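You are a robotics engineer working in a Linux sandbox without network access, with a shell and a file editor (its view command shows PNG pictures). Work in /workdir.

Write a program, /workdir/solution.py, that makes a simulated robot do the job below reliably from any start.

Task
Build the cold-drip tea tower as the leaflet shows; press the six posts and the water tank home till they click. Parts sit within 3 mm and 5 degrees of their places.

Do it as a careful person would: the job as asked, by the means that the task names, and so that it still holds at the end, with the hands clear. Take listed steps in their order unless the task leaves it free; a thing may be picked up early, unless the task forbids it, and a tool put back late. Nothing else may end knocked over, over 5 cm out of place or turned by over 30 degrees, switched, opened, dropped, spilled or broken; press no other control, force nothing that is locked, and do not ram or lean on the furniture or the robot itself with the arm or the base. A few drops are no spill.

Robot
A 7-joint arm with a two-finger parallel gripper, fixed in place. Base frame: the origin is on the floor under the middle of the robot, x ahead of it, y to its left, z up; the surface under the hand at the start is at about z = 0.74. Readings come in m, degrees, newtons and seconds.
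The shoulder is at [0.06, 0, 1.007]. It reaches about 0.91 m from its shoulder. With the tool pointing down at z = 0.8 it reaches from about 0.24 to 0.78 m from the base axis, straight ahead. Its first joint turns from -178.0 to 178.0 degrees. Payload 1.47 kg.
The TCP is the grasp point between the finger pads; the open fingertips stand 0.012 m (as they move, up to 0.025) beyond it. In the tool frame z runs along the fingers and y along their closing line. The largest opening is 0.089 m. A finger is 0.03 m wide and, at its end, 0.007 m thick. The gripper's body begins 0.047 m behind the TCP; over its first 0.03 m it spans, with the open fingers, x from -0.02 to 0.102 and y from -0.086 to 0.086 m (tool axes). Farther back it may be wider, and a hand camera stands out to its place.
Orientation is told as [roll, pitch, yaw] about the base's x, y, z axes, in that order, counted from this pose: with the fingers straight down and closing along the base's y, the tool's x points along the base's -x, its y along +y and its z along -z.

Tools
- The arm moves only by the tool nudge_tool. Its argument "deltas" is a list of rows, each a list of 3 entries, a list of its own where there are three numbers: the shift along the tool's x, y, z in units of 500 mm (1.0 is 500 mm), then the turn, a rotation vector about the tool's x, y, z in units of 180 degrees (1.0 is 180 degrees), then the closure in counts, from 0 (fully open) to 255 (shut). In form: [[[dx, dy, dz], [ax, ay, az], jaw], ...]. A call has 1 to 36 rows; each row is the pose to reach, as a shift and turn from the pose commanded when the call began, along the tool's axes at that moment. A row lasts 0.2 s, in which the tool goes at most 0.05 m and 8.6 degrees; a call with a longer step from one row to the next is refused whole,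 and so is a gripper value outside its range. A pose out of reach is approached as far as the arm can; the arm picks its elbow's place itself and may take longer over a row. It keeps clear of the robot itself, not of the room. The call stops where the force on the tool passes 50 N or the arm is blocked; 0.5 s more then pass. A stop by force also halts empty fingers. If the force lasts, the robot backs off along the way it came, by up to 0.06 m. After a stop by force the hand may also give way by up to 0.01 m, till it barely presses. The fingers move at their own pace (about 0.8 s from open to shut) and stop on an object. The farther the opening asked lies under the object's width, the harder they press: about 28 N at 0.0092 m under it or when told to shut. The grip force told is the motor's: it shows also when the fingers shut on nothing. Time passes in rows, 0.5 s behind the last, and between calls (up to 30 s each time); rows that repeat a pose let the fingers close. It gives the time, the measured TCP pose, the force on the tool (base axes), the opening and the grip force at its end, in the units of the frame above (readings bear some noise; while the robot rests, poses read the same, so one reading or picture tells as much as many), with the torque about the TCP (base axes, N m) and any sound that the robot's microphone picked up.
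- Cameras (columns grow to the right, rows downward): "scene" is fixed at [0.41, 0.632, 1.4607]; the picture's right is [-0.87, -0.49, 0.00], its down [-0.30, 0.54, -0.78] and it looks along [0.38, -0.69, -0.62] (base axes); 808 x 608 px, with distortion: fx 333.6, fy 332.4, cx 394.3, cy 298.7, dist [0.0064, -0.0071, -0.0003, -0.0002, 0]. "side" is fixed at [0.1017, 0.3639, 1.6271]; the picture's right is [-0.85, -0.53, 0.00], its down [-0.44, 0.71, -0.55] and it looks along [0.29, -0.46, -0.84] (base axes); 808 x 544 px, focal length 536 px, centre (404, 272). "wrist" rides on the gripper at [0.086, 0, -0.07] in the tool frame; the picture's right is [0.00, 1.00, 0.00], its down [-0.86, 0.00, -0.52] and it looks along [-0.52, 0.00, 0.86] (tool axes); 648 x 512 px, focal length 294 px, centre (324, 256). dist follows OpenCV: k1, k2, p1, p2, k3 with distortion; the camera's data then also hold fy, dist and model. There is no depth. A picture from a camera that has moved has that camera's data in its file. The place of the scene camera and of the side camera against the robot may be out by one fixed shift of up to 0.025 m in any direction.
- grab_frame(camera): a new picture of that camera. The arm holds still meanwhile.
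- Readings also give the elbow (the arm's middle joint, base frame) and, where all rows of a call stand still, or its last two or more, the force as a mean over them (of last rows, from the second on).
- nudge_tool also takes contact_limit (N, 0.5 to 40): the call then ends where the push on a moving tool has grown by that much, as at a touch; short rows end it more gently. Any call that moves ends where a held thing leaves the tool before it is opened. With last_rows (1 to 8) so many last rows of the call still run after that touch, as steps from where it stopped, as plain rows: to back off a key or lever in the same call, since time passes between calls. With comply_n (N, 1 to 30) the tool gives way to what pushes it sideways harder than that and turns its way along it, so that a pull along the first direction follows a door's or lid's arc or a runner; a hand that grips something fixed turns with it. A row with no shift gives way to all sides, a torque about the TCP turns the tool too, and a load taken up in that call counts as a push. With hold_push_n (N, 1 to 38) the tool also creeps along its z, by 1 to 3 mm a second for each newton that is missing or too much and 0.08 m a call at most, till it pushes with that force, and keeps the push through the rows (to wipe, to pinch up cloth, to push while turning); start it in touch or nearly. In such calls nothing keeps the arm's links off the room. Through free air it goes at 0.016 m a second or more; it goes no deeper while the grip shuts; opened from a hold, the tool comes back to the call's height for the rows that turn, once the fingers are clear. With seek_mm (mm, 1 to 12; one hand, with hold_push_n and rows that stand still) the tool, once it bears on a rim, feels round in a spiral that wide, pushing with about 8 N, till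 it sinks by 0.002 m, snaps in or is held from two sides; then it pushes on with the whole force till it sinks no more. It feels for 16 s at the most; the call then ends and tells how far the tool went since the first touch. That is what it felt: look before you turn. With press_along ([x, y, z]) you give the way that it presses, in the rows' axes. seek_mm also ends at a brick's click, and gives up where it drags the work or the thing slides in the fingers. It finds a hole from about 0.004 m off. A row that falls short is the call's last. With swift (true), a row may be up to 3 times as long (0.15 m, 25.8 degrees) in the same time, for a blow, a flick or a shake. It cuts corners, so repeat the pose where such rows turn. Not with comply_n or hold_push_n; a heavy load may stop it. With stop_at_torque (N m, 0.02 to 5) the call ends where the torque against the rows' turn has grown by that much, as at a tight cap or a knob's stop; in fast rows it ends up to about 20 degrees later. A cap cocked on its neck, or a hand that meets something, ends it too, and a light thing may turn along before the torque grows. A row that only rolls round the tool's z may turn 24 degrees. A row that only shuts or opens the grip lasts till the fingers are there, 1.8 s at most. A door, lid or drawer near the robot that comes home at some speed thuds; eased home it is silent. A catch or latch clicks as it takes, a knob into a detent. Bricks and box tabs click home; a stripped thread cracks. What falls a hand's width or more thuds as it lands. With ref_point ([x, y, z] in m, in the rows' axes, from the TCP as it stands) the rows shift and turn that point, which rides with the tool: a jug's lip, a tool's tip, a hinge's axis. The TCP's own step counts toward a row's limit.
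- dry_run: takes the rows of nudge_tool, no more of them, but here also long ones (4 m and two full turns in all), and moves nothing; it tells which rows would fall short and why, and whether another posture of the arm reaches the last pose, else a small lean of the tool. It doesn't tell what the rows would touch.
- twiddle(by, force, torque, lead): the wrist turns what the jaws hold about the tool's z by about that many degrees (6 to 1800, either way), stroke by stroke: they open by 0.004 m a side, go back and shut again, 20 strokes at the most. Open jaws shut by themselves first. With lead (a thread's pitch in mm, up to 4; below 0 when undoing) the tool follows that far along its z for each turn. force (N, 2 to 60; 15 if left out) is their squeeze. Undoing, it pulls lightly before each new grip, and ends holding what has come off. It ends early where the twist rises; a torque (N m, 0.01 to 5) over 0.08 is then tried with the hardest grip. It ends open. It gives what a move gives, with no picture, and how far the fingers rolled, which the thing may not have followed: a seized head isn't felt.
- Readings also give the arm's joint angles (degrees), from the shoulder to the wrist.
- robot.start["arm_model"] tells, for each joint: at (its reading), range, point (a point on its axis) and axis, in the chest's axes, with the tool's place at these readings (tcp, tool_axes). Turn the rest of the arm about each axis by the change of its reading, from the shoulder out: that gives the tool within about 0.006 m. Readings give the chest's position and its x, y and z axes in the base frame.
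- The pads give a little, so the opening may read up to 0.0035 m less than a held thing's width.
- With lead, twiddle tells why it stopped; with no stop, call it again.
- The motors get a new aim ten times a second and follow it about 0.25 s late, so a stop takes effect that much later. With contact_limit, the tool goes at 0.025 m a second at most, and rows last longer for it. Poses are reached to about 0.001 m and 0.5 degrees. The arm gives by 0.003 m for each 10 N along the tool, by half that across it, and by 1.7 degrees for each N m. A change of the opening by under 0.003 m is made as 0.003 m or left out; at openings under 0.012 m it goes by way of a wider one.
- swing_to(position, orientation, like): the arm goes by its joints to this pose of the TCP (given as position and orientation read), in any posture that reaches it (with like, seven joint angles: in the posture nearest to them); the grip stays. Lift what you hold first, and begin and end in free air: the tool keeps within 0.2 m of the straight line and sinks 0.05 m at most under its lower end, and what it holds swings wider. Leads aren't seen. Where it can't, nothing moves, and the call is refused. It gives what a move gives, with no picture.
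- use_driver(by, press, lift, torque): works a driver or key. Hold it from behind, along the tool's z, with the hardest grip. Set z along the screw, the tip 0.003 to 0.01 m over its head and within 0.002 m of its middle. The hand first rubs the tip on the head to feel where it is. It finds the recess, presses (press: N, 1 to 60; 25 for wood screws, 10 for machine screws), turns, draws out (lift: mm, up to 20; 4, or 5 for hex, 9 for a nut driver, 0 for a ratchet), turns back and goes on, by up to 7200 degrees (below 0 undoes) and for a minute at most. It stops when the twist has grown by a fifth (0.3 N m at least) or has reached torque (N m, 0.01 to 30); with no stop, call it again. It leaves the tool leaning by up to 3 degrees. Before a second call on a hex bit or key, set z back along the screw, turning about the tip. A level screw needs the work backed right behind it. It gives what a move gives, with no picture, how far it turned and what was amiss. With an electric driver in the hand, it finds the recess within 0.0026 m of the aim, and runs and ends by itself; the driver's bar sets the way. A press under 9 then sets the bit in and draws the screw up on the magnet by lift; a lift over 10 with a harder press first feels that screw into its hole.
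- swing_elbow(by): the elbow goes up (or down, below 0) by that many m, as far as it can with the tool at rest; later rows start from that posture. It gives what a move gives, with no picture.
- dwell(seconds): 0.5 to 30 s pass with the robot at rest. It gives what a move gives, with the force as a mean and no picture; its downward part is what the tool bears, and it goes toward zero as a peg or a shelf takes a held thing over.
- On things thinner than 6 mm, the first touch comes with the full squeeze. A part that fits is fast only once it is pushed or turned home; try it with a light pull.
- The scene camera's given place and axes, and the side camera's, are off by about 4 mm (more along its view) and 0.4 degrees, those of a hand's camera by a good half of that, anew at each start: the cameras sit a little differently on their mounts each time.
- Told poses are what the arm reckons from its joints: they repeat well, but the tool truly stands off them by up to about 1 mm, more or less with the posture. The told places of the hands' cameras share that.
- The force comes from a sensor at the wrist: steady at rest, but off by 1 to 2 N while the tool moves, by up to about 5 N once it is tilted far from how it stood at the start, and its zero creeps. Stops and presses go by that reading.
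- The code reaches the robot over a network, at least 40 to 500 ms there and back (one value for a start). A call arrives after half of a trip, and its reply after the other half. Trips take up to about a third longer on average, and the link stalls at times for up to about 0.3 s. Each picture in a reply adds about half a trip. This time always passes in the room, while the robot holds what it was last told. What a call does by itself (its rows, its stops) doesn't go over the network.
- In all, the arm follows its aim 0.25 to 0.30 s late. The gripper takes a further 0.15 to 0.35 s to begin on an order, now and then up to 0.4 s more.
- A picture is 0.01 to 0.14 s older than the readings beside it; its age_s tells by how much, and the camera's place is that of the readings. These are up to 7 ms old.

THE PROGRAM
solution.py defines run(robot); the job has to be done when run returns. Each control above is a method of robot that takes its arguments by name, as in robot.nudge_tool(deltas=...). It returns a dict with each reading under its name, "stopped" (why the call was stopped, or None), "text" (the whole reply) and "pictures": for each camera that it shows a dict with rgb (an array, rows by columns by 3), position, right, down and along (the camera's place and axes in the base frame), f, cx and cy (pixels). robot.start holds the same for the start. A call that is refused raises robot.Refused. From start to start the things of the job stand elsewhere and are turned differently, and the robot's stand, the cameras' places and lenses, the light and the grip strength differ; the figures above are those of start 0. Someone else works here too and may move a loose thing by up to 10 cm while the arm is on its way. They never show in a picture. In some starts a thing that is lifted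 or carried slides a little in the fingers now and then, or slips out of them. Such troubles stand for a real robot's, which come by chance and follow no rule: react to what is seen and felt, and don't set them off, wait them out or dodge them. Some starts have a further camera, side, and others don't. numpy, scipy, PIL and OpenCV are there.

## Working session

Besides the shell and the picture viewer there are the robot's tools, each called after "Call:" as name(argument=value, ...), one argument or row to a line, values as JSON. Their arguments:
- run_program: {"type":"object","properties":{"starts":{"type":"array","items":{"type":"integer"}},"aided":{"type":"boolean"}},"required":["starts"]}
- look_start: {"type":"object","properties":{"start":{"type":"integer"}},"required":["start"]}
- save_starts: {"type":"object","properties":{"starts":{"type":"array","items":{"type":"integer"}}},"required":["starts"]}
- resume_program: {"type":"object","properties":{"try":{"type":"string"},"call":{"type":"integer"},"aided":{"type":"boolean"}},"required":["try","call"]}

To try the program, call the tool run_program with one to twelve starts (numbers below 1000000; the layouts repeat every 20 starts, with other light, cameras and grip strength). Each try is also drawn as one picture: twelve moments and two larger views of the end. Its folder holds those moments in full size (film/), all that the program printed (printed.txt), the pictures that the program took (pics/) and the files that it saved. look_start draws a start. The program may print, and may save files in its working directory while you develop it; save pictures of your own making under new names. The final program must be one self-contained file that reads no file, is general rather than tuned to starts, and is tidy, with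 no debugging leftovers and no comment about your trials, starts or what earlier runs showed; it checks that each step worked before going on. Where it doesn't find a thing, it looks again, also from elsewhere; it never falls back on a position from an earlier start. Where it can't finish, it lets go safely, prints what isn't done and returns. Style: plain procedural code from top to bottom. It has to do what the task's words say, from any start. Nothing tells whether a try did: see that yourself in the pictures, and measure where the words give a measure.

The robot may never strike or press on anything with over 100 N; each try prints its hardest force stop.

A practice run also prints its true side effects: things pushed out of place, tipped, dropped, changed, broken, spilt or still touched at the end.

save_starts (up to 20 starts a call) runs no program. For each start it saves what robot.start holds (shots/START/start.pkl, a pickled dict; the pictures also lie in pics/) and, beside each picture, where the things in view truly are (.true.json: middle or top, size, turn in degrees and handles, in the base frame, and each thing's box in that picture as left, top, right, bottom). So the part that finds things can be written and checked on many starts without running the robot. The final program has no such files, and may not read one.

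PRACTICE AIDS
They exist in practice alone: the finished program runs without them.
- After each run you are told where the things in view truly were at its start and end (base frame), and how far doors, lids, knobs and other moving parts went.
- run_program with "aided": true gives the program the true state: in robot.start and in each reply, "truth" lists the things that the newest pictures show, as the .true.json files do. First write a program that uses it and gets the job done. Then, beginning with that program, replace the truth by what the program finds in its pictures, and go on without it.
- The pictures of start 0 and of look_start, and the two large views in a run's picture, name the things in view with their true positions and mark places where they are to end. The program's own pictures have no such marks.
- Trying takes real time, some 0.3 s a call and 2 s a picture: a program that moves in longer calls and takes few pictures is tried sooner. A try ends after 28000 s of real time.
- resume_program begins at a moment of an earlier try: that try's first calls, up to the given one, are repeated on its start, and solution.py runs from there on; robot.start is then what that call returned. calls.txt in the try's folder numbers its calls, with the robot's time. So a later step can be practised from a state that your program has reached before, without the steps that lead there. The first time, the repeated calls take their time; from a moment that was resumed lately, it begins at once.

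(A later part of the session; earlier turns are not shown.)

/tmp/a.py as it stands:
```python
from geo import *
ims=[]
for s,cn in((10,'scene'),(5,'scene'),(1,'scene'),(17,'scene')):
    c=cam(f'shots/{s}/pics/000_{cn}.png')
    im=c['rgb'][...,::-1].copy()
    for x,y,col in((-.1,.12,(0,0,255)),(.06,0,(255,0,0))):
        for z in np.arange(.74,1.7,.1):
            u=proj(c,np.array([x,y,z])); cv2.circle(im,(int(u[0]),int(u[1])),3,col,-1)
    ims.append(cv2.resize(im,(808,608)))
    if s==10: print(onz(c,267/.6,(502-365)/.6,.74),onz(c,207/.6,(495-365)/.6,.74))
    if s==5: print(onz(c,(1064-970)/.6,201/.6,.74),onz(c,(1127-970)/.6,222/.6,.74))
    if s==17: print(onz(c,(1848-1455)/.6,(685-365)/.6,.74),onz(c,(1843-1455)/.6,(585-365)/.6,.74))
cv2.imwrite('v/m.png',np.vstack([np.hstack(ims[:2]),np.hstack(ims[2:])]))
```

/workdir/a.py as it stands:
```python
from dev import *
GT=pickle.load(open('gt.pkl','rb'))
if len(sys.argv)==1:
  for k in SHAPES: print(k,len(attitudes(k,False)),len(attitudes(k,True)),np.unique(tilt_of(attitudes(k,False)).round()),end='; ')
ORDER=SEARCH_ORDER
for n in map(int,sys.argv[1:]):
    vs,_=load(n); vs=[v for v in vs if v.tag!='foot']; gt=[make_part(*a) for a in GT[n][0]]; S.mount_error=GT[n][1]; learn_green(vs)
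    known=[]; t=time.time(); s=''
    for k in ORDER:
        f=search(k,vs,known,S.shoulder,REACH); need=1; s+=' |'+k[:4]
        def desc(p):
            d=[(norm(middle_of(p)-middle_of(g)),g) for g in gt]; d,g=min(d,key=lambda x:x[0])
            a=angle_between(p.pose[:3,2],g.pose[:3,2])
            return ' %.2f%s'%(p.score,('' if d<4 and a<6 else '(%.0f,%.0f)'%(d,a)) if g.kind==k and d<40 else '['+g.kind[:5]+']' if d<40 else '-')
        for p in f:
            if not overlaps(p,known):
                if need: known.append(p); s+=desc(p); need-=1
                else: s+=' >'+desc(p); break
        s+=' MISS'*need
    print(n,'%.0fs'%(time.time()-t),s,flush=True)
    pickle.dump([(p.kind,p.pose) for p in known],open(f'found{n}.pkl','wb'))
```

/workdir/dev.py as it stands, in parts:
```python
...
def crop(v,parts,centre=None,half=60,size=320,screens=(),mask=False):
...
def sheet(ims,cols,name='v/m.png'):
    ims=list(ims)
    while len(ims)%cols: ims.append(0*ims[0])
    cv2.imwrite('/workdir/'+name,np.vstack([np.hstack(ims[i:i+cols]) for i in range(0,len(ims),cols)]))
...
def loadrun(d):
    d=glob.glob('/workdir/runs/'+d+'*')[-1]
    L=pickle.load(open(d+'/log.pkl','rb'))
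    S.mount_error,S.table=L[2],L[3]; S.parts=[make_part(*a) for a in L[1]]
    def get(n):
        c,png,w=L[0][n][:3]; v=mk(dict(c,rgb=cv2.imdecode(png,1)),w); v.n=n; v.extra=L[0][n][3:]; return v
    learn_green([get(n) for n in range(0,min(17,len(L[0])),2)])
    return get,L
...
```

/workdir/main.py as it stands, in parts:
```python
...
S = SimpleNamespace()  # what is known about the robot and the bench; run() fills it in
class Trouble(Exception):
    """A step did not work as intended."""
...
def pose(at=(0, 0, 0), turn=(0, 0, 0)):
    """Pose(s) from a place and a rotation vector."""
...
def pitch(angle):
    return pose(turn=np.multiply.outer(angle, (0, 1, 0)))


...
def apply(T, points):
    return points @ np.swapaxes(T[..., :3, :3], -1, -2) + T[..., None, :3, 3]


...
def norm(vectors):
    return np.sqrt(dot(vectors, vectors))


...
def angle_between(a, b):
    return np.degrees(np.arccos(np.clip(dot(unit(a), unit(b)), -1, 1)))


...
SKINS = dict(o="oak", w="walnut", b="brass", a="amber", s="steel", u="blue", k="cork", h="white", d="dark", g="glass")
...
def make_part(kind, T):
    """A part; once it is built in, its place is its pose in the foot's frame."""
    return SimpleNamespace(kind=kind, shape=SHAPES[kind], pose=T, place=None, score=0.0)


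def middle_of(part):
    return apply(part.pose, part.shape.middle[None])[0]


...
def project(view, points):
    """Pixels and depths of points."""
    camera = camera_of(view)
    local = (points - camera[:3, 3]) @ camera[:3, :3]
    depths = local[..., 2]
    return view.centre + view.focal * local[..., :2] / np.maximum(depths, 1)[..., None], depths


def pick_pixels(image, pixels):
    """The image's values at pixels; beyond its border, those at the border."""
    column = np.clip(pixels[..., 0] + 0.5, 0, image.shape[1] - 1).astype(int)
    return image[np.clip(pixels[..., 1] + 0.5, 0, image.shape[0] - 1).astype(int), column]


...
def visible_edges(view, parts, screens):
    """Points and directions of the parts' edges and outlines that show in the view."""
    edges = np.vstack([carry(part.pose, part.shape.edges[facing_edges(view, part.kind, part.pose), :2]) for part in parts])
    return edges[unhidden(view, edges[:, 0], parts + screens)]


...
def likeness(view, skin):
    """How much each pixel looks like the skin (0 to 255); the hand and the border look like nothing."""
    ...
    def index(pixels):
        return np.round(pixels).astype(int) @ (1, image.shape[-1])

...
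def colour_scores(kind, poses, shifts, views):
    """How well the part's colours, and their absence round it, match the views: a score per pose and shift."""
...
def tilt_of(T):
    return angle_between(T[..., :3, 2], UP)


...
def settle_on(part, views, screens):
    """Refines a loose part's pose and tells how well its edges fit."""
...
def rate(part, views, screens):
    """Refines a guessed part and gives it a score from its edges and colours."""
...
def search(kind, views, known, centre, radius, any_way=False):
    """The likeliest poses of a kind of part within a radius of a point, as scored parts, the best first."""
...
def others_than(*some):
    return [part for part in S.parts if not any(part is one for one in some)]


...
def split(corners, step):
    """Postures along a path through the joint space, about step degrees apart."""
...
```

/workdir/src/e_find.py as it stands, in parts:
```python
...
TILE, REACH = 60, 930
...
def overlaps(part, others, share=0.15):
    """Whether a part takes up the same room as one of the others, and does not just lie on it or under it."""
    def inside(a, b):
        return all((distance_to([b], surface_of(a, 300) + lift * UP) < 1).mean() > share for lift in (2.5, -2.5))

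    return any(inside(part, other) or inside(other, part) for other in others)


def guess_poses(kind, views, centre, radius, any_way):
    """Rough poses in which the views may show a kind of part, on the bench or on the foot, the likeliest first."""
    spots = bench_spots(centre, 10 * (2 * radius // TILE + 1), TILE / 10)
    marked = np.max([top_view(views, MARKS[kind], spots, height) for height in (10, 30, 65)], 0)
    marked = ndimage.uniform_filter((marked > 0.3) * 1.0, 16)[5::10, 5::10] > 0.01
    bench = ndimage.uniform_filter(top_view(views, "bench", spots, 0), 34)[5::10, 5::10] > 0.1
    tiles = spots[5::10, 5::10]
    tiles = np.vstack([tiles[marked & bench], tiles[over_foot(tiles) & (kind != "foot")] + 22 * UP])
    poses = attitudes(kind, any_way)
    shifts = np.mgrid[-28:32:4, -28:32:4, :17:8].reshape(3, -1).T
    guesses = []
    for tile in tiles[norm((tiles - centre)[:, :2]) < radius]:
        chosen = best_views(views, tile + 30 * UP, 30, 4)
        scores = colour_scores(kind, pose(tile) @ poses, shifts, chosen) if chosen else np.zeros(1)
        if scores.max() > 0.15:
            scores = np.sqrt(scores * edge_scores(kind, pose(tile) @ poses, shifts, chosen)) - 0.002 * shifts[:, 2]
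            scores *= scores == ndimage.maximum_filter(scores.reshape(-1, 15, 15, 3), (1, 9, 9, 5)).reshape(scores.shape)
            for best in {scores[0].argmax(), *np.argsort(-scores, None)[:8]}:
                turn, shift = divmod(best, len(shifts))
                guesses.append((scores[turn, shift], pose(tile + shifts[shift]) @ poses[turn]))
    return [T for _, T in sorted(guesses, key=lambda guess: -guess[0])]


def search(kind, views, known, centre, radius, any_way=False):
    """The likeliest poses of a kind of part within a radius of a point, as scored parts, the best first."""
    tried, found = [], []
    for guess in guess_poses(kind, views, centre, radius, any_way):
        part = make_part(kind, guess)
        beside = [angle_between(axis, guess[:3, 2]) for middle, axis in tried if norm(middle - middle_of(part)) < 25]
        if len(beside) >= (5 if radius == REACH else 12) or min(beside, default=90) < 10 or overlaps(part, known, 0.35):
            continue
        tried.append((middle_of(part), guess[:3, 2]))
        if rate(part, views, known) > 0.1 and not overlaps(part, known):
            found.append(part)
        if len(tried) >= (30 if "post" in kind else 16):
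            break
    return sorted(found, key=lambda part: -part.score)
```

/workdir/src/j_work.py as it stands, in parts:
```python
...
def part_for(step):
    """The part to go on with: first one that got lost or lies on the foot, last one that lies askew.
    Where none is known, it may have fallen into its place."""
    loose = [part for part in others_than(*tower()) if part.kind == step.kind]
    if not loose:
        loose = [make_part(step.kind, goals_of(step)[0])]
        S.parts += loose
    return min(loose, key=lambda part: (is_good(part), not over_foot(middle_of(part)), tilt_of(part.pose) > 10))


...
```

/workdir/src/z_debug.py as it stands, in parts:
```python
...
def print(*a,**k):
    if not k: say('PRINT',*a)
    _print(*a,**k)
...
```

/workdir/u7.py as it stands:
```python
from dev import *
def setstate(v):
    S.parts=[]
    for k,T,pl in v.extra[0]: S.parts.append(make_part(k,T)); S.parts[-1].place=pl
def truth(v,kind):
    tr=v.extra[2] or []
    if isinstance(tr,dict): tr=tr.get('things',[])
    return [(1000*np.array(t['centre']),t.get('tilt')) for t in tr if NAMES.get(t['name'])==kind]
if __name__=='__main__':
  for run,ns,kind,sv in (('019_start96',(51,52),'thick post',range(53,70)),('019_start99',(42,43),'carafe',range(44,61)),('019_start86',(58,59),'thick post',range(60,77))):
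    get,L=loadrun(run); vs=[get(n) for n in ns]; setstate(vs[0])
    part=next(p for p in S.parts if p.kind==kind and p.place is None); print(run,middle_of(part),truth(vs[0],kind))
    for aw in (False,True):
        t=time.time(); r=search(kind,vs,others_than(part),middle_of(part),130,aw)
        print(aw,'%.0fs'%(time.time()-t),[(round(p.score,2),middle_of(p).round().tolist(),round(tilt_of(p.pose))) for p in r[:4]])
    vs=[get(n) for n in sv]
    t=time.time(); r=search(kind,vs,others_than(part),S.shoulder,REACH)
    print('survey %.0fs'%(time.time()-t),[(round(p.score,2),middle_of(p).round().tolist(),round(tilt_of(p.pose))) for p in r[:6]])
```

```bash
cd /workdir; python - <<'E'
def sub(f,a,b):
    s=open(f).read(); assert s.count(a)==1,(f,a,s.count(a)); open(f,'w').write(s.replace(a,b))
f='src/j_work.py'
sub(f,'''    Where none is known, it may have fallen into its place."""''','''    Where none turns up, it may have fallen into its place."""''')
sub(f,'''    if not loose:
        loose = [make''','''    if not loose:
        if S.failures < 2:
            raise Trouble(f"the {step.kind} is not to be found")
        loose = [make''')
E
export OMP_NUM_THREADS=1 OPENBLAS_NUM_THREADS=1; cat > u10.py <<'E'
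from u7 import *
get,L=loadrun('019_start86')
for ns in ((84,85),(100,101),(103,104)):
    vs=[get(n) for n in ns]; setstate(get(58)); 
    if ns[0]>90: setstate(vs[0])
    c=np.array([111,494,768.]); part=min((p for p in S.parts if p.kind=='thick post'),key=lambda p:norm(middle_of(p)-c))
    r=search('thick post',vs,others_than(part),c,50)
    print(ns,[(round(p.score,2),middle_of(p).round().tolist(),round(tilt_of(p.pose))) for p in r[:4]], settle_on(r[0],vs,others_than(part)),colour_scores('thick post',r[0].pose[None],np.zeros((1,3)),vs))
E
python u10.py| sed 's/np.float64//g'; python a.py 30 31 32 33 34 35 36 37 38
```

```text
(84, 85) [((0.53), [161.0, 529.0, 803.0], 0), ((0.36), [109.0, 495.0, 766.0], 94), ((0.32), [149.0, 530.0, 760.0], 89), ((0.29), [133.0, 467.0, 760.0], 91)] 0.7440286926002282 [[0.39]]
(100, 101) [((0.28), [110.0, 517.0, 756.0], 96), ((0.28), [156.0, 450.0, 751.0], 88), ((0.26), [106.0, 483.0, 750.0], 94), ((0.26), [124.0, 495.0, 754.0], 88)] 0.2602825372281606 [[0.31]]
(103, 104) [((0.37), [109.0, 498.0, 768.0], 90), ((0.3), [140.0, 467.0, 752.0], 94), ((0.28), [123.0, 496.0, 752.0], 87), ((0.25), [124.0, 530.0, 758.0], 87)] 0.47904916192258923 [[0.25]]
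30 62s  |larg 0.62 > 0.25[small] |smal 0.49 > 0.24- |lid 0.65 > 0.36- |thic 0.48 > 0.48 |thic 0.48 > 0.47 |thic 0.47 > 0.29- |thin 0.46 > 0.45 |thin 0.45 > 0.45 |thin 0.46 > 0.31- |infu 0.59 > 0.31[tank] |nozz 0.66 > 0.29- |tank 0.49(1,27) > 0.29- |dish 0.77 |ambe 0.53 > 0.40- |cara 0.35 > 0.21-
31 72s  |larg 0.65 > 0.39[small] |smal 0.73 > 0.26- |lid 0.69 > 0.39- |thic 0.56 > 0.55 |thic 0.55 > 0.53 |thic 0.55 > 0.31- |thin 0.55 > 0.53 |thin 0.53 > 0.43 |thin 0.44 > 0.32- |infu 0.66 > 0.28- |nozz 0.76 > 0.26- |tank 0.55 > 0.23- |dish 0.80 > 0.32(31,8) |ambe 0.55 > 0.37- |cara 0.50 > 0.17-
32 71s  |larg 0.66 > 0.36[small] |smal 0.70 > 0.31[large] |lid 0.70 > 0.33- |thic 0.52 > 0.51 |thic 0.51 > 0.47 |thic 0.47 > 0.34- |thin 0.50 > 0.49 |thin 0.49 > 0.42 |thin 0.42 > 0.33- |infu 0.69 > 0.37(23,76) |nozz 0.69 > 0.29- |tank 0.53 > 0.22(23,88) |dish 0.79 > 0.16- |ambe 0.57 > 0.35- |cara 0.43 > 0.22-
33 65s  |larg 0.69 > 0.36[small] |smal 0.70 > 0.26- |lid 0.71 > 0.34- |thic 0.58 > 0.49 |thic 0.49 > 0.48 |thic 0.49 > 0.35- |thin 0.58 > 0.47 |thin 0.48 > 0.42 |thin 0.43 > 0.32- |infu 0.69 > 0.27(31,80) |nozz 0.71 > 0.29- |tank 0.53 > 0.33- |dish 0.83 |ambe 0.51 > 0.46- |cara 0.41 > 0.22-
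34 77s  |larg 0.65 > 0.36[small] |smal 0.70 > 0.24- |lid 0.71 > 0.33- |thic 0.53 > 0.53 |thic 0.53 > 0.50 |thic 0.51 > 0.32- |thin 0.55 > 0.51 |thin 0.51 > 0.50 |thin 0.50 > 0.34- |infu 0.64 > 0.32- |nozz 0.73 > 0.25- |tank 0.47(5,22) > 0.21- |dish 0.31 > 0.18- |ambe 0.57 > 0.42- |cara 0.43 > 0.19-
35 74s  |larg 0.66 > 0.38[small] |smal 0.71 > 0.25- |lid 0.72 > 0.30- |thic 0.56 > 0.54 |thic 0.54 > 0.51 |thic 0.51 > 0.31- |thin 0.56 > 0.54 |thin 0.54 > 0.52 |thin 0.52 > 0.33- |infu 0.71 > 0.24- |nozz 0.74 > 0.25- |tank 0.56 > 0.32- |dish 0.84 > 0.17- |ambe 0.57 > 0.44- |cara 0.38 > 0.26-
36 75s  |larg 0.67 > 0.36[small] |smal 0.67 > 0.27- |lid 0.71 > 0.33- |thic 0.54 > 0.53 |thic 0.53 > 0.50 |thic 0.50 > 0.33- |thin 0.53 > 0.53 |thin 0.53 > 0.52 |thin 0.52 > 0.32- |infu 0.66 > 0.26- |nozz 0.60 > 0.26[lid] |tank 0.51 > 0.22- |dish 0.75 > 0.20[tank] |ambe 0.56 > 0.39- |cara 0.41 > 0.21-
37 56s  |larg 0.65 > 0.35[small] |smal 0.71 > 0.25- |lid 0.70 > 0.34- |thic 0.55 > 0.52 |thic 0.52 > 0.44 |thic 0.45 > 0.29- |thin 0.58 > 0.57 |thin 0.57 > 0.54 |thin 0.54 > 0.30- |infu 0.65 > 0.21- |nozz 0.72 > 0.28- |tank 0.50(9,151) > 0.22- |dish 0.82 > 0.11- |ambe 0.51 > 0.42- |cara 0.38 > 0.21-
Still running in the background as job /tmp/bash_jobs.1000/146395fc60fd (pid 27389).
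```

```bash
cd /workdir; export OMP_NUM_THREADS=1 OPENBLAS_NUM_THREADS=1; cat > u10.py <<'E'
from u7 import *
get,L=loadrun('019_start86'); ims=[]
setstate(get(105)); c=np.array([111,494,768.]); part=min((p for p in S.parts if p.kind=='thick post'),key=lambda p:norm(middle_of(p)-c)); T=part.pose
for ns in ((58,59),(84,85),(100,101),(103,104)):
    vs=[get(n) for n in ns]; setstate(get(58) if ns[0]<90 else vs[0])
    part=min((p for p in S.parts if p.kind=='thick post'),key=lambda p:norm(middle_of(p)-(c if ns[0]>90 else (118,556,805)))); o=others_than(part)
    r=search('thick post',vs,o,c,50); part.pose=T; rate(part,vs,o)
    print(ns,[(round(p.score,2),middle_of(p).round().tolist(),round(angle_between(p.pose[:3,2],T[:3,2]))) for p in r[:3]],'true',part.score,settle_on(part,vs,o),colour_scores('thick post',part.pose[None],np.zeros((1,3)),vs),[(len(visible_edges(v,[part],o)),len(visible_edges(v,[part],[]))) for v in vs])
    ims+=[crop(v,[part],screens=o,half=80,size=400) for v in vs]
sheet(ims,4)
E
python u10.py| sed 's/np.float64//g'; grep -h "^ *[0-9]* inspect" runs/01[5-9]*/log.txt | python -c "
import sys,re,collections,numpy as np
D=collections.defaultdict(lambda:([],[]))
for l in sys.stdin:
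    m=re.search(r'inspect (.*) [\d.-]+->([\d.]+) .*ERR \[(.*)\] tilt (\d+)/(\d+)',l)
    if m:
        e=np.linalg.norm(np.array(m[3].split(),float)); ok=e<(25 if 'shelf' in m[1] else 7) and abs(int(m[4])-int(m[5]))<10
        D[m[1]][not ok].append(float(m[2]))
for k,(a,b) in D.items(): print(k,len(a),sorted(a)[:8],'| junk',len(b),sorted(b)[::-1][:6])
"
```

```text
(58, 59) [((0.35), [100.0, 490.0, 752.0], 1), ((0.33), [109.0, 513.0, 753.0], 170), ((0.31), [92.0, 457.0, 753.0], 8)] true 0.4852782674879036 0.6930012585907486 [[0.34]] [(84, 104), (57, 102)]
(84, 85) [((0.36), [109.0, 495.0, 766.0], 175), ((0.29), [133.0, 467.0, 760.0], 74), ((0.28), [128.0, 504.0, 755.0], 8)] true 0.48988886132498466 0.593784109320339 [[0.4]] [(88, 109), (92, 100)]
(100, 101) [((0.28), [110.0, 517.0, 756.0], 14), ((0.28), [156.0, 450.0, 751.0], 68), ((0.26), [106.0, 483.0, 750.0], 12)] true 0.5269696364418623 0.5480130744543784 [[0.42]] [(91, 106), (90, 99)]
(103, 104) [((0.37), [109.0, 498.0, 768.0], 179), ((0.3), [140.0, 467.0, 752.0], 106), ((0.28), [123.0, 497.0, 752.0], 17)] true 0.44156738480313434 0.5856019498885056 [[0.33]] [(106, 112), (107, 107)]
thick post 184 [0.4, 0.42, 0.43, 0.43, 0.44, 0.45, 0.46, 0.47] | junk 136 [0.4, 0.39, 0.37, 0.37, 0.37, 0.36]
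thin post 188 [0.47, 0.47, 0.49, 0.5, 0.5, 0.5, 0.51, 0.51] | junk 73 [0.52, 0.37, 0.33, 0.33, 0.32, 0.32]
tank 76 [0.4, 0.41, 0.41, 0.41, 0.42, 0.43, 0.44, 0.44] | junk 94 [0.28, 0.27, 0.27, 0.27, 0.27, 0.27]
amber glass 74 [0.45, 0.45, 0.47, 0.47, 0.49, 0.49, 0.5, 0.5] | junk 2 [0.48, 0.45]
carafe 39 [0.18, 0.31, 0.31, 0.32, 0.35, 0.35, 0.36, 0.39] | junk 88 [0.29, 0.28, 0.28, 0.27, 0.27, 0.25]
large shelf 7 [0.64, 0.64, 0.65, 0.67, 0.68, 0.68, 0.69] | junk 11 [0.72, 0.72, 0.72, 0.72, 0.7, 0.69]
infuser 12 [0.56, 0.62, 0.62, 0.62, 0.63, 0.63, 0.65, 0.66] | junk 0 []
dish 18 [0.45, 0.45, 0.53, 0.73, 0.75, 0.75, 0.75, 0.76] | junk 3 [0.6, 0.05, 0.05]
small shelf 18 [0.49, 0.49, 0.51, 0.51, 0.52, 0.53, 0.64, 0.67] | junk 3 [0.23, 0.23, 0.21]
nozzle 21 [0.6, 0.61, 0.65, 0.65, 0.65, 0.67, 0.68, 0.68] | junk 2 [0.39, 0.18]
lid 11 [0.68, 0.7, 0.72, 0.73, 0.74, 0.74, 0.74, 0.74] | junk 0 []
foot 1 [0.49] | junk 0 []
```

View /workdir/v/m.png

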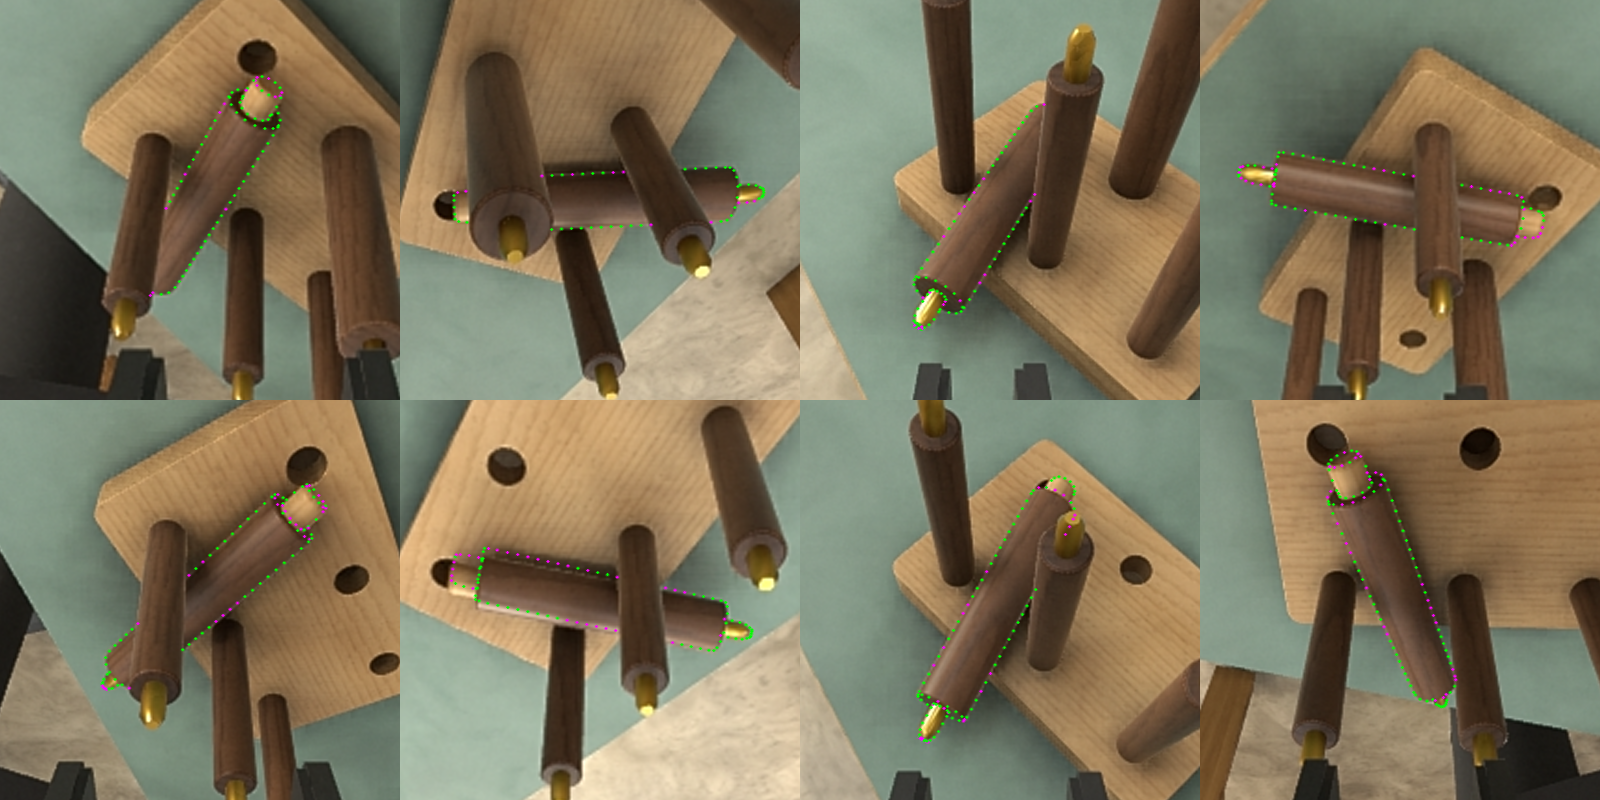

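```bash
cd /workdir; python - <<'E'
def sub(f,a,b):
    s=open(f).read(); assert s.count(a)==1,(f,a,s.count(a)); open(f,'w').write(s.replace(a,b))
f='src/e_find.py'
sub(f,"*np.argsort(-scores, None)[:8]}","*np.argsort(-scores, None)[:8 if radius == REACH else 40]}")
sub(f,'''            break
    return sorted(found, key=lambda part: -part.score)
''','''            break
    if "post" in kind:  # its two ends are easily mixed up
        for part in sorted(found, key=lambda part: -part.score)[:3]:
            reverse = make_part(kind, part.pose @ pose(2 * part.shape.middle) @ pitch(180))
            if rate(reverse, views, known) > part.score and not overlaps(reverse, known):
                found.append(reverse)
    return sorted(found, key=lambda part: -part.score)
''')
E
export OMP_NUM_THREADS=1 OPENBLAS_NUM_THREADS=1; python u10.py| sed 's/np.float64//g'; python u7.py | sed 's/np.float64//g'
```

```text
(58, 59) [((0.35), [100.0, 490.0, 752.0], 1), ((0.31), [92.0, 457.0, 753.0], 8), ((0.29), [122.0, 510.0, 766.0], 19)] true 0.4851646398226466 0.6932503266201204 [[0.34]] [(84, 104), (57, 102)]
(84, 85) [((0.42), [110.0, 496.0, 766.0], 4), ((0.36), [109.0, 495.0, 766.0], 175), ((0.3), [124.0, 537.0, 747.0], 27)] true 0.48988653970824597 0.5957958508805951 [[0.4]] [(88, 109), (92, 100)]
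(100, 101) [((0.45), [112.0, 495.0, 766.0], 3), ((0.35), [112.0, 494.0, 765.0], 178), ((0.3), [116.0, 500.0, 760.0], 172)] true 0.5270080732593309 0.548344790364731 [[0.42]] [(91, 106), (90, 99)]
(103, 104) [((0.42), [109.0, 500.0, 769.0], 0), ((0.37), [109.0, 498.0, 768.0], 179), ((0.3), [140.0, 467.0, 752.0], 106)] true 0.44159652660208487 0.5853646547455783 [[0.33]] [(106, 112), (107, 107)]
019_start96 [578.8  -19.77 851.91] [(array([401., 279., 808.]), 0), (array([ 585., -102.,  773.]), 90), (array([381., 177., 808.]), 0)]
False 2s [((0.35), [586.0, -93.0, 775.0], 98), ((0.29), [594.0, -113.0, 770.0], 100), ((0.28), [604.0, -97.0, 775.0], 89), ((0.26), [603.0, -101.0, 769.0], 86)]
True 4s [((0.35), [586.0, -93.0, 775.0], 98), ((0.33), [589.0, -106.0, 787.0], 112), ((0.33), [589.0, -106.0, 794.0], 62), ((0.31), [595.0, -111.0, 783.0], 112)]
survey 9s [((0.44), [584.0, -100.0, 773.0], 90), ((0.44), [585.0, -100.0, 773.0], 90), ((0.36), [584.0, -103.0, 773.0], 89), ((0.28), [594.0, -100.0, 774.0], 89), ((0.28), [595.0, -102.0, 775.0], 91), ((0.27), [387.0, -789.0, 764.0], 95)]
019_start99 [404.5  378.43 887.03] [(array([433., 397., 801.]), 0)]
False 1s [((0.35), [434.0, 397.0, 795.0], 0), ((0.23), [421.0, 400.0, 825.0], 180), ((0.22), [435.0, 392.0, 790.0], 88), ((0.22), [471.0, 426.0, 807.0], 180)]
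True 3s [((0.35), [434.0, 397.0, 795.0], 0), ((0.31), [419.0, 399.0, 801.0], 24), ((0.29), [428.0, 398.0, 804.0], 15), ((0.28), [448.0, 382.0, 803.0], 31)]
survey 6s [((0.33), [434.0, 397.0, 795.0], 0), ((0.22), [428.0, 676.0, 786.0], 180), ((0.22), [465.0, 431.0, 807.0], 171), ((0.21), [444.0, 658.0, 766.0], 89), ((0.2), [422.0, 387.0, 781.0], 88), ((0.2), [441.0, 399.0, 807.0], 180)]
019_start86 [118.58 556.84 805.3 ] [(array([111., 494., 768.]), 90), (array([162., 529., 808.]), 0), (array([471., 464., 812.]), 0)]
False 2s [((0.33), [111.0, 491.0, 764.0], 85), ((0.33), [179.0, 535.0, 753.0], 87), ((0.29), [92.0, 466.0, 751.0], 91), ((0.29), [87.0, 487.0, 752.0], 88)]
True 3s [((0.37), [114.0, 514.0, 765.0], 72), ((0.33), [111.0, 491.0, 764.0], 85), ((0.32), [93.0, 475.0, 796.0], 35), ((0.31), [110.0, 488.0, 765.0], 77)]
survey 8s [((0.41), [110.0, 496.0, 767.0], 89), ((0.4), [111.0, 496.0, 767.0], 89), ((0.3), [112.0, 494.0, 763.0], 91), ((0.27), [807.0, -156.0, 797.0], 0), ((0.25), [130.0, 518.0, 749.0], 86), ((0.25), [371.0, 396.0, 773.0], 90)]
```

```bash
cd /workdir; grep -E "^ *[0-9]+ inspect carafe" runs/01[3-9]*/log.txt | grep -v start99 | cut -c1-150
```

```text
runs/013_start41/log.txt: 987 inspect carafe 0.36->0.38 moved 1.2 tilt 0 [283. 365. 773.] [29, 30]
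runs/013_start41/log.txt:1003 inspect carafe 0.38->0.38 moved 0.2 tilt 0 [283. 365. 773.] [31, 32]
runs/013_start44/log.txt: 988 inspect carafe 0.38->0.41 moved 0.4 tilt 0 [287. 298. 775.] [27, 28]
runs/013_start44/log.txt:1004 inspect carafe 0.41->0.43 moved 0.8 tilt 0 [287. 298. 774.] [29, 30]
runs/013_start47/log.txt:1039 inspect carafe 0.34->0.47 moved 2.6 tilt 0 [346.  24. 773.] [29, 30]
runs/013_start47/log.txt:1051 inspect carafe 0.47->0.42 moved 0.4 tilt 0 [346.  24. 773.] [31, 32]
runs/013_start48/log.txt:1009 inspect carafe 0.27->0.46 moved 3.5 tilt 0 [ 38. 463. 772.] [27, 28]
runs/013_start48/log.txt:1022 inspect carafe 0.46->0.39 moved 0.6 tilt 0 [ 38. 463. 772.] [29, 30]
runs/013_start49/log.txt:1023 inspect carafe 0.30->0.36 moved 1.3 tilt 0 [334.  -8. 773.] [33, 34]
runs/013_start49/log.txt:1034 inspect carafe 0.36->0.43 moved 0.2 tilt 0 [334.  -8. 773.] [35, 36]
runs/013_start66/log.txt: 999 inspect carafe 0.38->0.39 moved 0.9 tilt 0 [236. 327. 772.] [29, 30]
runs/013_start66/log.txt:1012 inspect carafe 0.39->0.48 moved 0.8 tilt 0 [235. 328. 773.] [31, 32]
runs/015_start63/log.txt: 428 inspect carafe 0.39->0.45 moved 0.5 tilt 0 [454. 167. 773.] [43, 44] ERR [-0.  -1.   0.5] tilt 0/0
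runs/015_start63/log.txt: 440 inspect carafe 0.45->0.43 moved 0.2 tilt 0 [454. 167. 773.] [45, 46] ERR [ 0.2 -1.1  0.6] tilt 0/0
runs/015_start65/log.txt: 342 inspect carafe 0.41->0.49 moved 0.4 tilt 0 [342. 461. 773.] [33, 34] ERR [-1.1  0.2  1. ] tilt 0/0
runs/015_start65/log.txt: 355 inspect carafe 0.49->0.49 moved 0.3 tilt 0 [342. 461. 773.] [35, 36] ERR [-0.9  0.2  1.1] tilt 0/0
runs/015_start70/log.txt: 368 inspect carafe 0.34->0.39 moved 0.6 tilt 0 [175. 379. 772.] [39, 40] ERR [ 0.8 -0.8 -0.5] tilt 0/0
runs/015_start70/log.txt: 383 inspect carafe 0.39->0.40 moved 0.4 tilt 0 [175. 379. 772.] [41, 42] ERR [ 0.8 -0.6 -0.2] tilt 0/0
runs/015_start70/log.txt: 418 inspect carafe 0.40->0.42 moved 126.4 tilt 90 [298. 406. 764.] [44, 45] ERR [ 4.2 -0.5 -2.4] tilt 90/90
runs/015_start72/log.txt: 341 inspect carafe 0.46->0.46 moved 0.4 tilt 0 [348. -91. 772.] [35, 36] ERR [0.4 0.1 0.1] tilt 0/0
runs/015_start72/log.txt: 353 inspect carafe 0.46->0.46 moved 0.3 tilt 0 [348. -91. 772.] [37, 38] ERR [ 0.4 -0.1 -0.1] tilt 0/0
runs/015_start74/log.txt: 373 inspect carafe 0.43->0.47 moved 0.5 tilt 0 [308. 197. 773.] [43, 44] ERR [-0.1  0.9  0.4] tilt 0/0
runs/015_start74/log.txt: 383 inspect carafe 0.47->0.46 moved 0.2 tilt 0 [308. 197. 773.] [45, 46] ERR [-0.   0.9  0.2] tilt 0/0
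runs/015_start74/log.txt: 398 inspect carafe 0.46->0.51 moved 91.5 tilt 0 [394. 165. 773.] [48, 49] ERR [0.  0.4 0.7] tilt 0/0
runs/015_start77/log.txt: 317 inspect carafe 0.42->0.52 moved 0.8 tilt 0 [290. 667. 772.] [29, 30] ERR [ 0.1  0.5 -0.2] tilt 0/0
runs/015_start77/log.txt: 332 inspect carafe 0.52->0.51 moved 0.1 tilt 0 [290. 668. 772.] [31, 32] ERR [ 0.   0.6 -0.2] tilt 0/0
runs/018_start80/log.txt: 341 inspect carafe 0.40->0.52 moved 0.4 tilt 0 [271. -60. 772.] [39, 40] ERR [ 0.2 -0.7  0.1] tilt 0/0
runs/018_start80/log.txt: 353 inspect carafe 0.52->0.44 moved 0.3 tilt 0 [271. -60. 773.] [41, 42] ERR [ 0.4 -0.8  0.2] tilt 0/0
runs/018_start82/log.txt: 341 inspect carafe 0.41->0.47 moved 0.4 tilt 0 [287. 271. 773.] [33, 34] ERR [0.1 0.2 0.4] tilt 0/0
runs/018_start82/log.txt: 356 inspect carafe 0.47->0.47 moved 0.0 tilt 0 [287. 271. 773.] [35, 36] ERR [0.1 0.3 0.5] tilt 0/0
runs/018_start90/log.txt: 367 inspect carafe 0.33->0.35 moved 0.9 tilt 0 [174. 380. 772.] [39, 40] ERR [ 0.5 -0.3 -0.2] tilt 0/0
runs/018_start90/log.txt: 378 inspect carafe 0.35->0.36 moved 0.3 tilt 0 [174. 379. 772.] [41, 42] ERR [ 0.4 -0.5 -0.3] tilt 0/0
runs/018_start91/log.txt: 337 inspect carafe 0.49->0.50 moved 0.8 tilt 0 [ 249. -132.  773.] [33, 34] ERR [0.7 0.5 0.6] tilt 0/0
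runs/018_start91/log.txt: 348 inspect carafe 0.50->0.53 moved 0.2 tilt 0 [ 249. -132.  773.] [35, 36] ERR [0.7 0.4 0.5] tilt 0/0
runs/018_start93/log.txt: 334 inspect carafe 0.39->0.41 moved 0.3 tilt 0 [223. 395. 773.] [37, 38] ERR [-0.3 -0.2  0.2] tilt 0/0
runs/018_start93/log.txt: 345 inspect carafe 0.41->0.42 moved 0.1 tilt 0 [223. 395. 772.] [39, 40] ERR [-0.3 -0.3  0.2] tilt 0/0
runs/018_start95/log.txt: 328 inspect carafe 0.32->0.32 moved 0.5 tilt 0 [-93. 619. 772.] [33, 34] ERR [-0.1  1.1  0.2] tilt 0/0
runs/018_start95/log.txt: 343 inspect carafe 0.22->0.20 moved 8.8 tilt 89 [375. 660. 765.] [35, 36] ERR [463.8  36.9 -14.1] tilt 89/0
runs/018_start95/log.txt: 360 inspect carafe 0.22->0.25 moved 27.3 tilt 108 [593. 558. 771.] [37, 38] ERR [682.  -64.6  -9.7] tilt 108/0
runs/018_start95/log.txt: 374 inspect carafe 0.20->0.25 moved 55.7 tilt 123 [590. 546. 789.] [39, 40] ERR [679.7 -76.6   5.8] tilt 123/0
runs/018_start95/log.txt: 394 inspect carafe 0.32->0.31 moved 0.2 tilt 0 [-93. 619. 772.] [41, 42] ERR [-0.1  0.9  0.1] tilt 0/0
runs/018_start95/log.txt: 631 inspect carafe 0.34->0.31 moved 0.4 tilt 0 [-93. 619. 772.] [73, 74] ERR [-0.2  1.   0.1] tilt 0/0
runs/018_start95/log.txt: 645 inspect carafe 0.21->0.18 moved 54.7 tilt 90 [320. 669. 767.] [75, 76] ERR [411.   44.6 -12.1] tilt 90/0
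runs/018_start95/log.txt: 664 inspect carafe 0.20->0.20 moved 3.1 tilt 94 [587. 561. 766.] [77, 78] ERR [675.6 -62.  -13.5] tilt 94/0
runs/018_start95/log.txt: 681 inspect carafe 0.18->0.22 moved 30.6 tilt 117 [-319.  818.  776.] [79, 80] ERR [-222.2  204.6   -6.2] tilt 117/0
runs/018_start95/log.txt: 698 inspect carafe 0.31->0.35 moved 0.3 tilt 0 [-93. 619. 773.] [81, 82] ERR [0.1 1.  0.2] tilt 0/0
runs/019_start84/log.txt: 288 inspect carafe 0.45->0.49 moved 0.5 tilt 0 [286. 298. 772.] [31, 32] ERR [-0.8  0.7  0.2] tilt 0/0
runs/019_start84/log.txt: 299 inspect carafe 0.49->0.52 moved 0.3 tilt 0 [286. 297. 772.] [33, 34] ERR [-0.8  0.5 -0.1] tilt 0/0
runs/019_start84/log.txt: 323 inspect carafe 0.52->0.56 moved 60.8 tilt 90 [347. 256. 766.] [36, 37] ERR [-0.6  0.1  0.1] tilt 90/90
runs/019_start86/log.txt: 286 inspect carafe 0.44->0.44 moved 0.4 tilt 0 [234. 328. 772.] [31, 32] ERR [ 0.3  0.3 -0.7] tilt 0/0
runs/019_start86/log.txt: 296 inspect carafe 0.44->0.53 moved 0.5 tilt 0 [234. 329. 772.] [33, 34] ERR [ 0.2  0.7 -0.3] tilt 0/0
runs/019_start96/log.txt: 307 inspect carafe 0.39->0.41 moved 1.1 tilt 0 [ 293. -251.  774.] [37, 38] ERR [-0.8 -1.   1.3] tilt 0/0
runs/019_start96/log.txt: 320 inspect carafe 0.41->0.39 moved 0.3 tilt 0 [ 293. -251.  774.] [39, 40] ERR [-0.7 -0.7  1.4] tilt 0/0
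runs/019_start96/log.txt: 345 inspect carafe 0.39->0.41 moved 8.5 tilt 0 [ 417. -199.  773.] [42, 43] ERR [-0.8 -0.7  0.9] tilt 0/0
```

```bash
cd /workdir; export OMP_NUM_THREADS=1 OPENBLAS_NUM_THREADS=1; cat > u11.py <<'E'
from u7 import *
ims=[]
def parts(p,vs):
    out=[]
    for skin in 'gk':
        sh=p.shape; pts,nn=sh.faces[sh.skins==list(SKINS).index(skin)].transpose(1,0,2)
        out.append([round(float(pick_pixels(likeness(v,SKINS[skin]),project(v,apply(p.pose,pts))[0]).mean()/255),2) for v in vs])
    return out
for run,c,pairs in (('018_start95',(-93,619,772),((33,34),(41,42),(73,74),(81,82))),('018_start90',(174,380,772),((39,40),(41,42))),('018_start91',(249,-132,773),((33,34),(35,36)))):
    get,L=loadrun(run); setstate(get(pairs[1][0]))
    for ns in pairs:
        vs=[get(n) for n in ns]; p=next(p for p in S.parts if p.kind=='carafe'); o=others_than(p)
        p.pose=pose(np.array(c)-p.shape.middle); rate(p,vs,o)
        print(run,ns,'%.2f edges %.2f col %.2f'%(p.score,settle_on(p,vs,o),colour_scores('carafe',p.pose[None],np.zeros((1,3)),vs)[0,0]),parts(p,vs),[round(float(v.grain),4) for v in vs])
        ims+=[crop(v,[p],screens=o,half=70,size=380) for v in vs]
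sheet(ims,4)
E
python u11.py
```

```text
018_start95 (33, 34) 0.29 edges 0.49 col 0.17 [[0.21, 0.24], [0.57, 0.63]] [0.0129, 0.0112]
018_start95 (41, 42) 0.31 edges 0.48 col 0.20 [[0.22, 0.24], [0.62, 0.63]] [0.0133, 0.0113]
018_start95 (73, 74) 0.30 edges 0.49 col 0.18 [[0.22, 0.25], [0.6, 0.63]] [0.013, 0.0111]
018_start95 (81, 82) 0.33 edges 0.51 col 0.22 [[0.24, 0.27], [0.62, 0.64]] [0.0119, 0.0109]
018_start90 (39, 40) 0.38 edges 0.41 col 0.36 [[0.54, 0.37], [0.6, 0.74]] [0.0187, 0.0168]
018_start90 (41, 42) 0.37 edges 0.39 col 0.36 [[0.4, 0.6], [0.73, 0.57]] [0.0163, 0.0182]
018_start91 (33, 34) 0.50 edges 0.56 col 0.44 [[0.45, 0.46], [0.73, 0.68]] [0.0086, 0.0087]
018_start91 (35, 36) 0.48 edges 0.57 col 0.41 [[0.44, 0.48], [0.7, 0.71]] [0.0093, 0.008]
```

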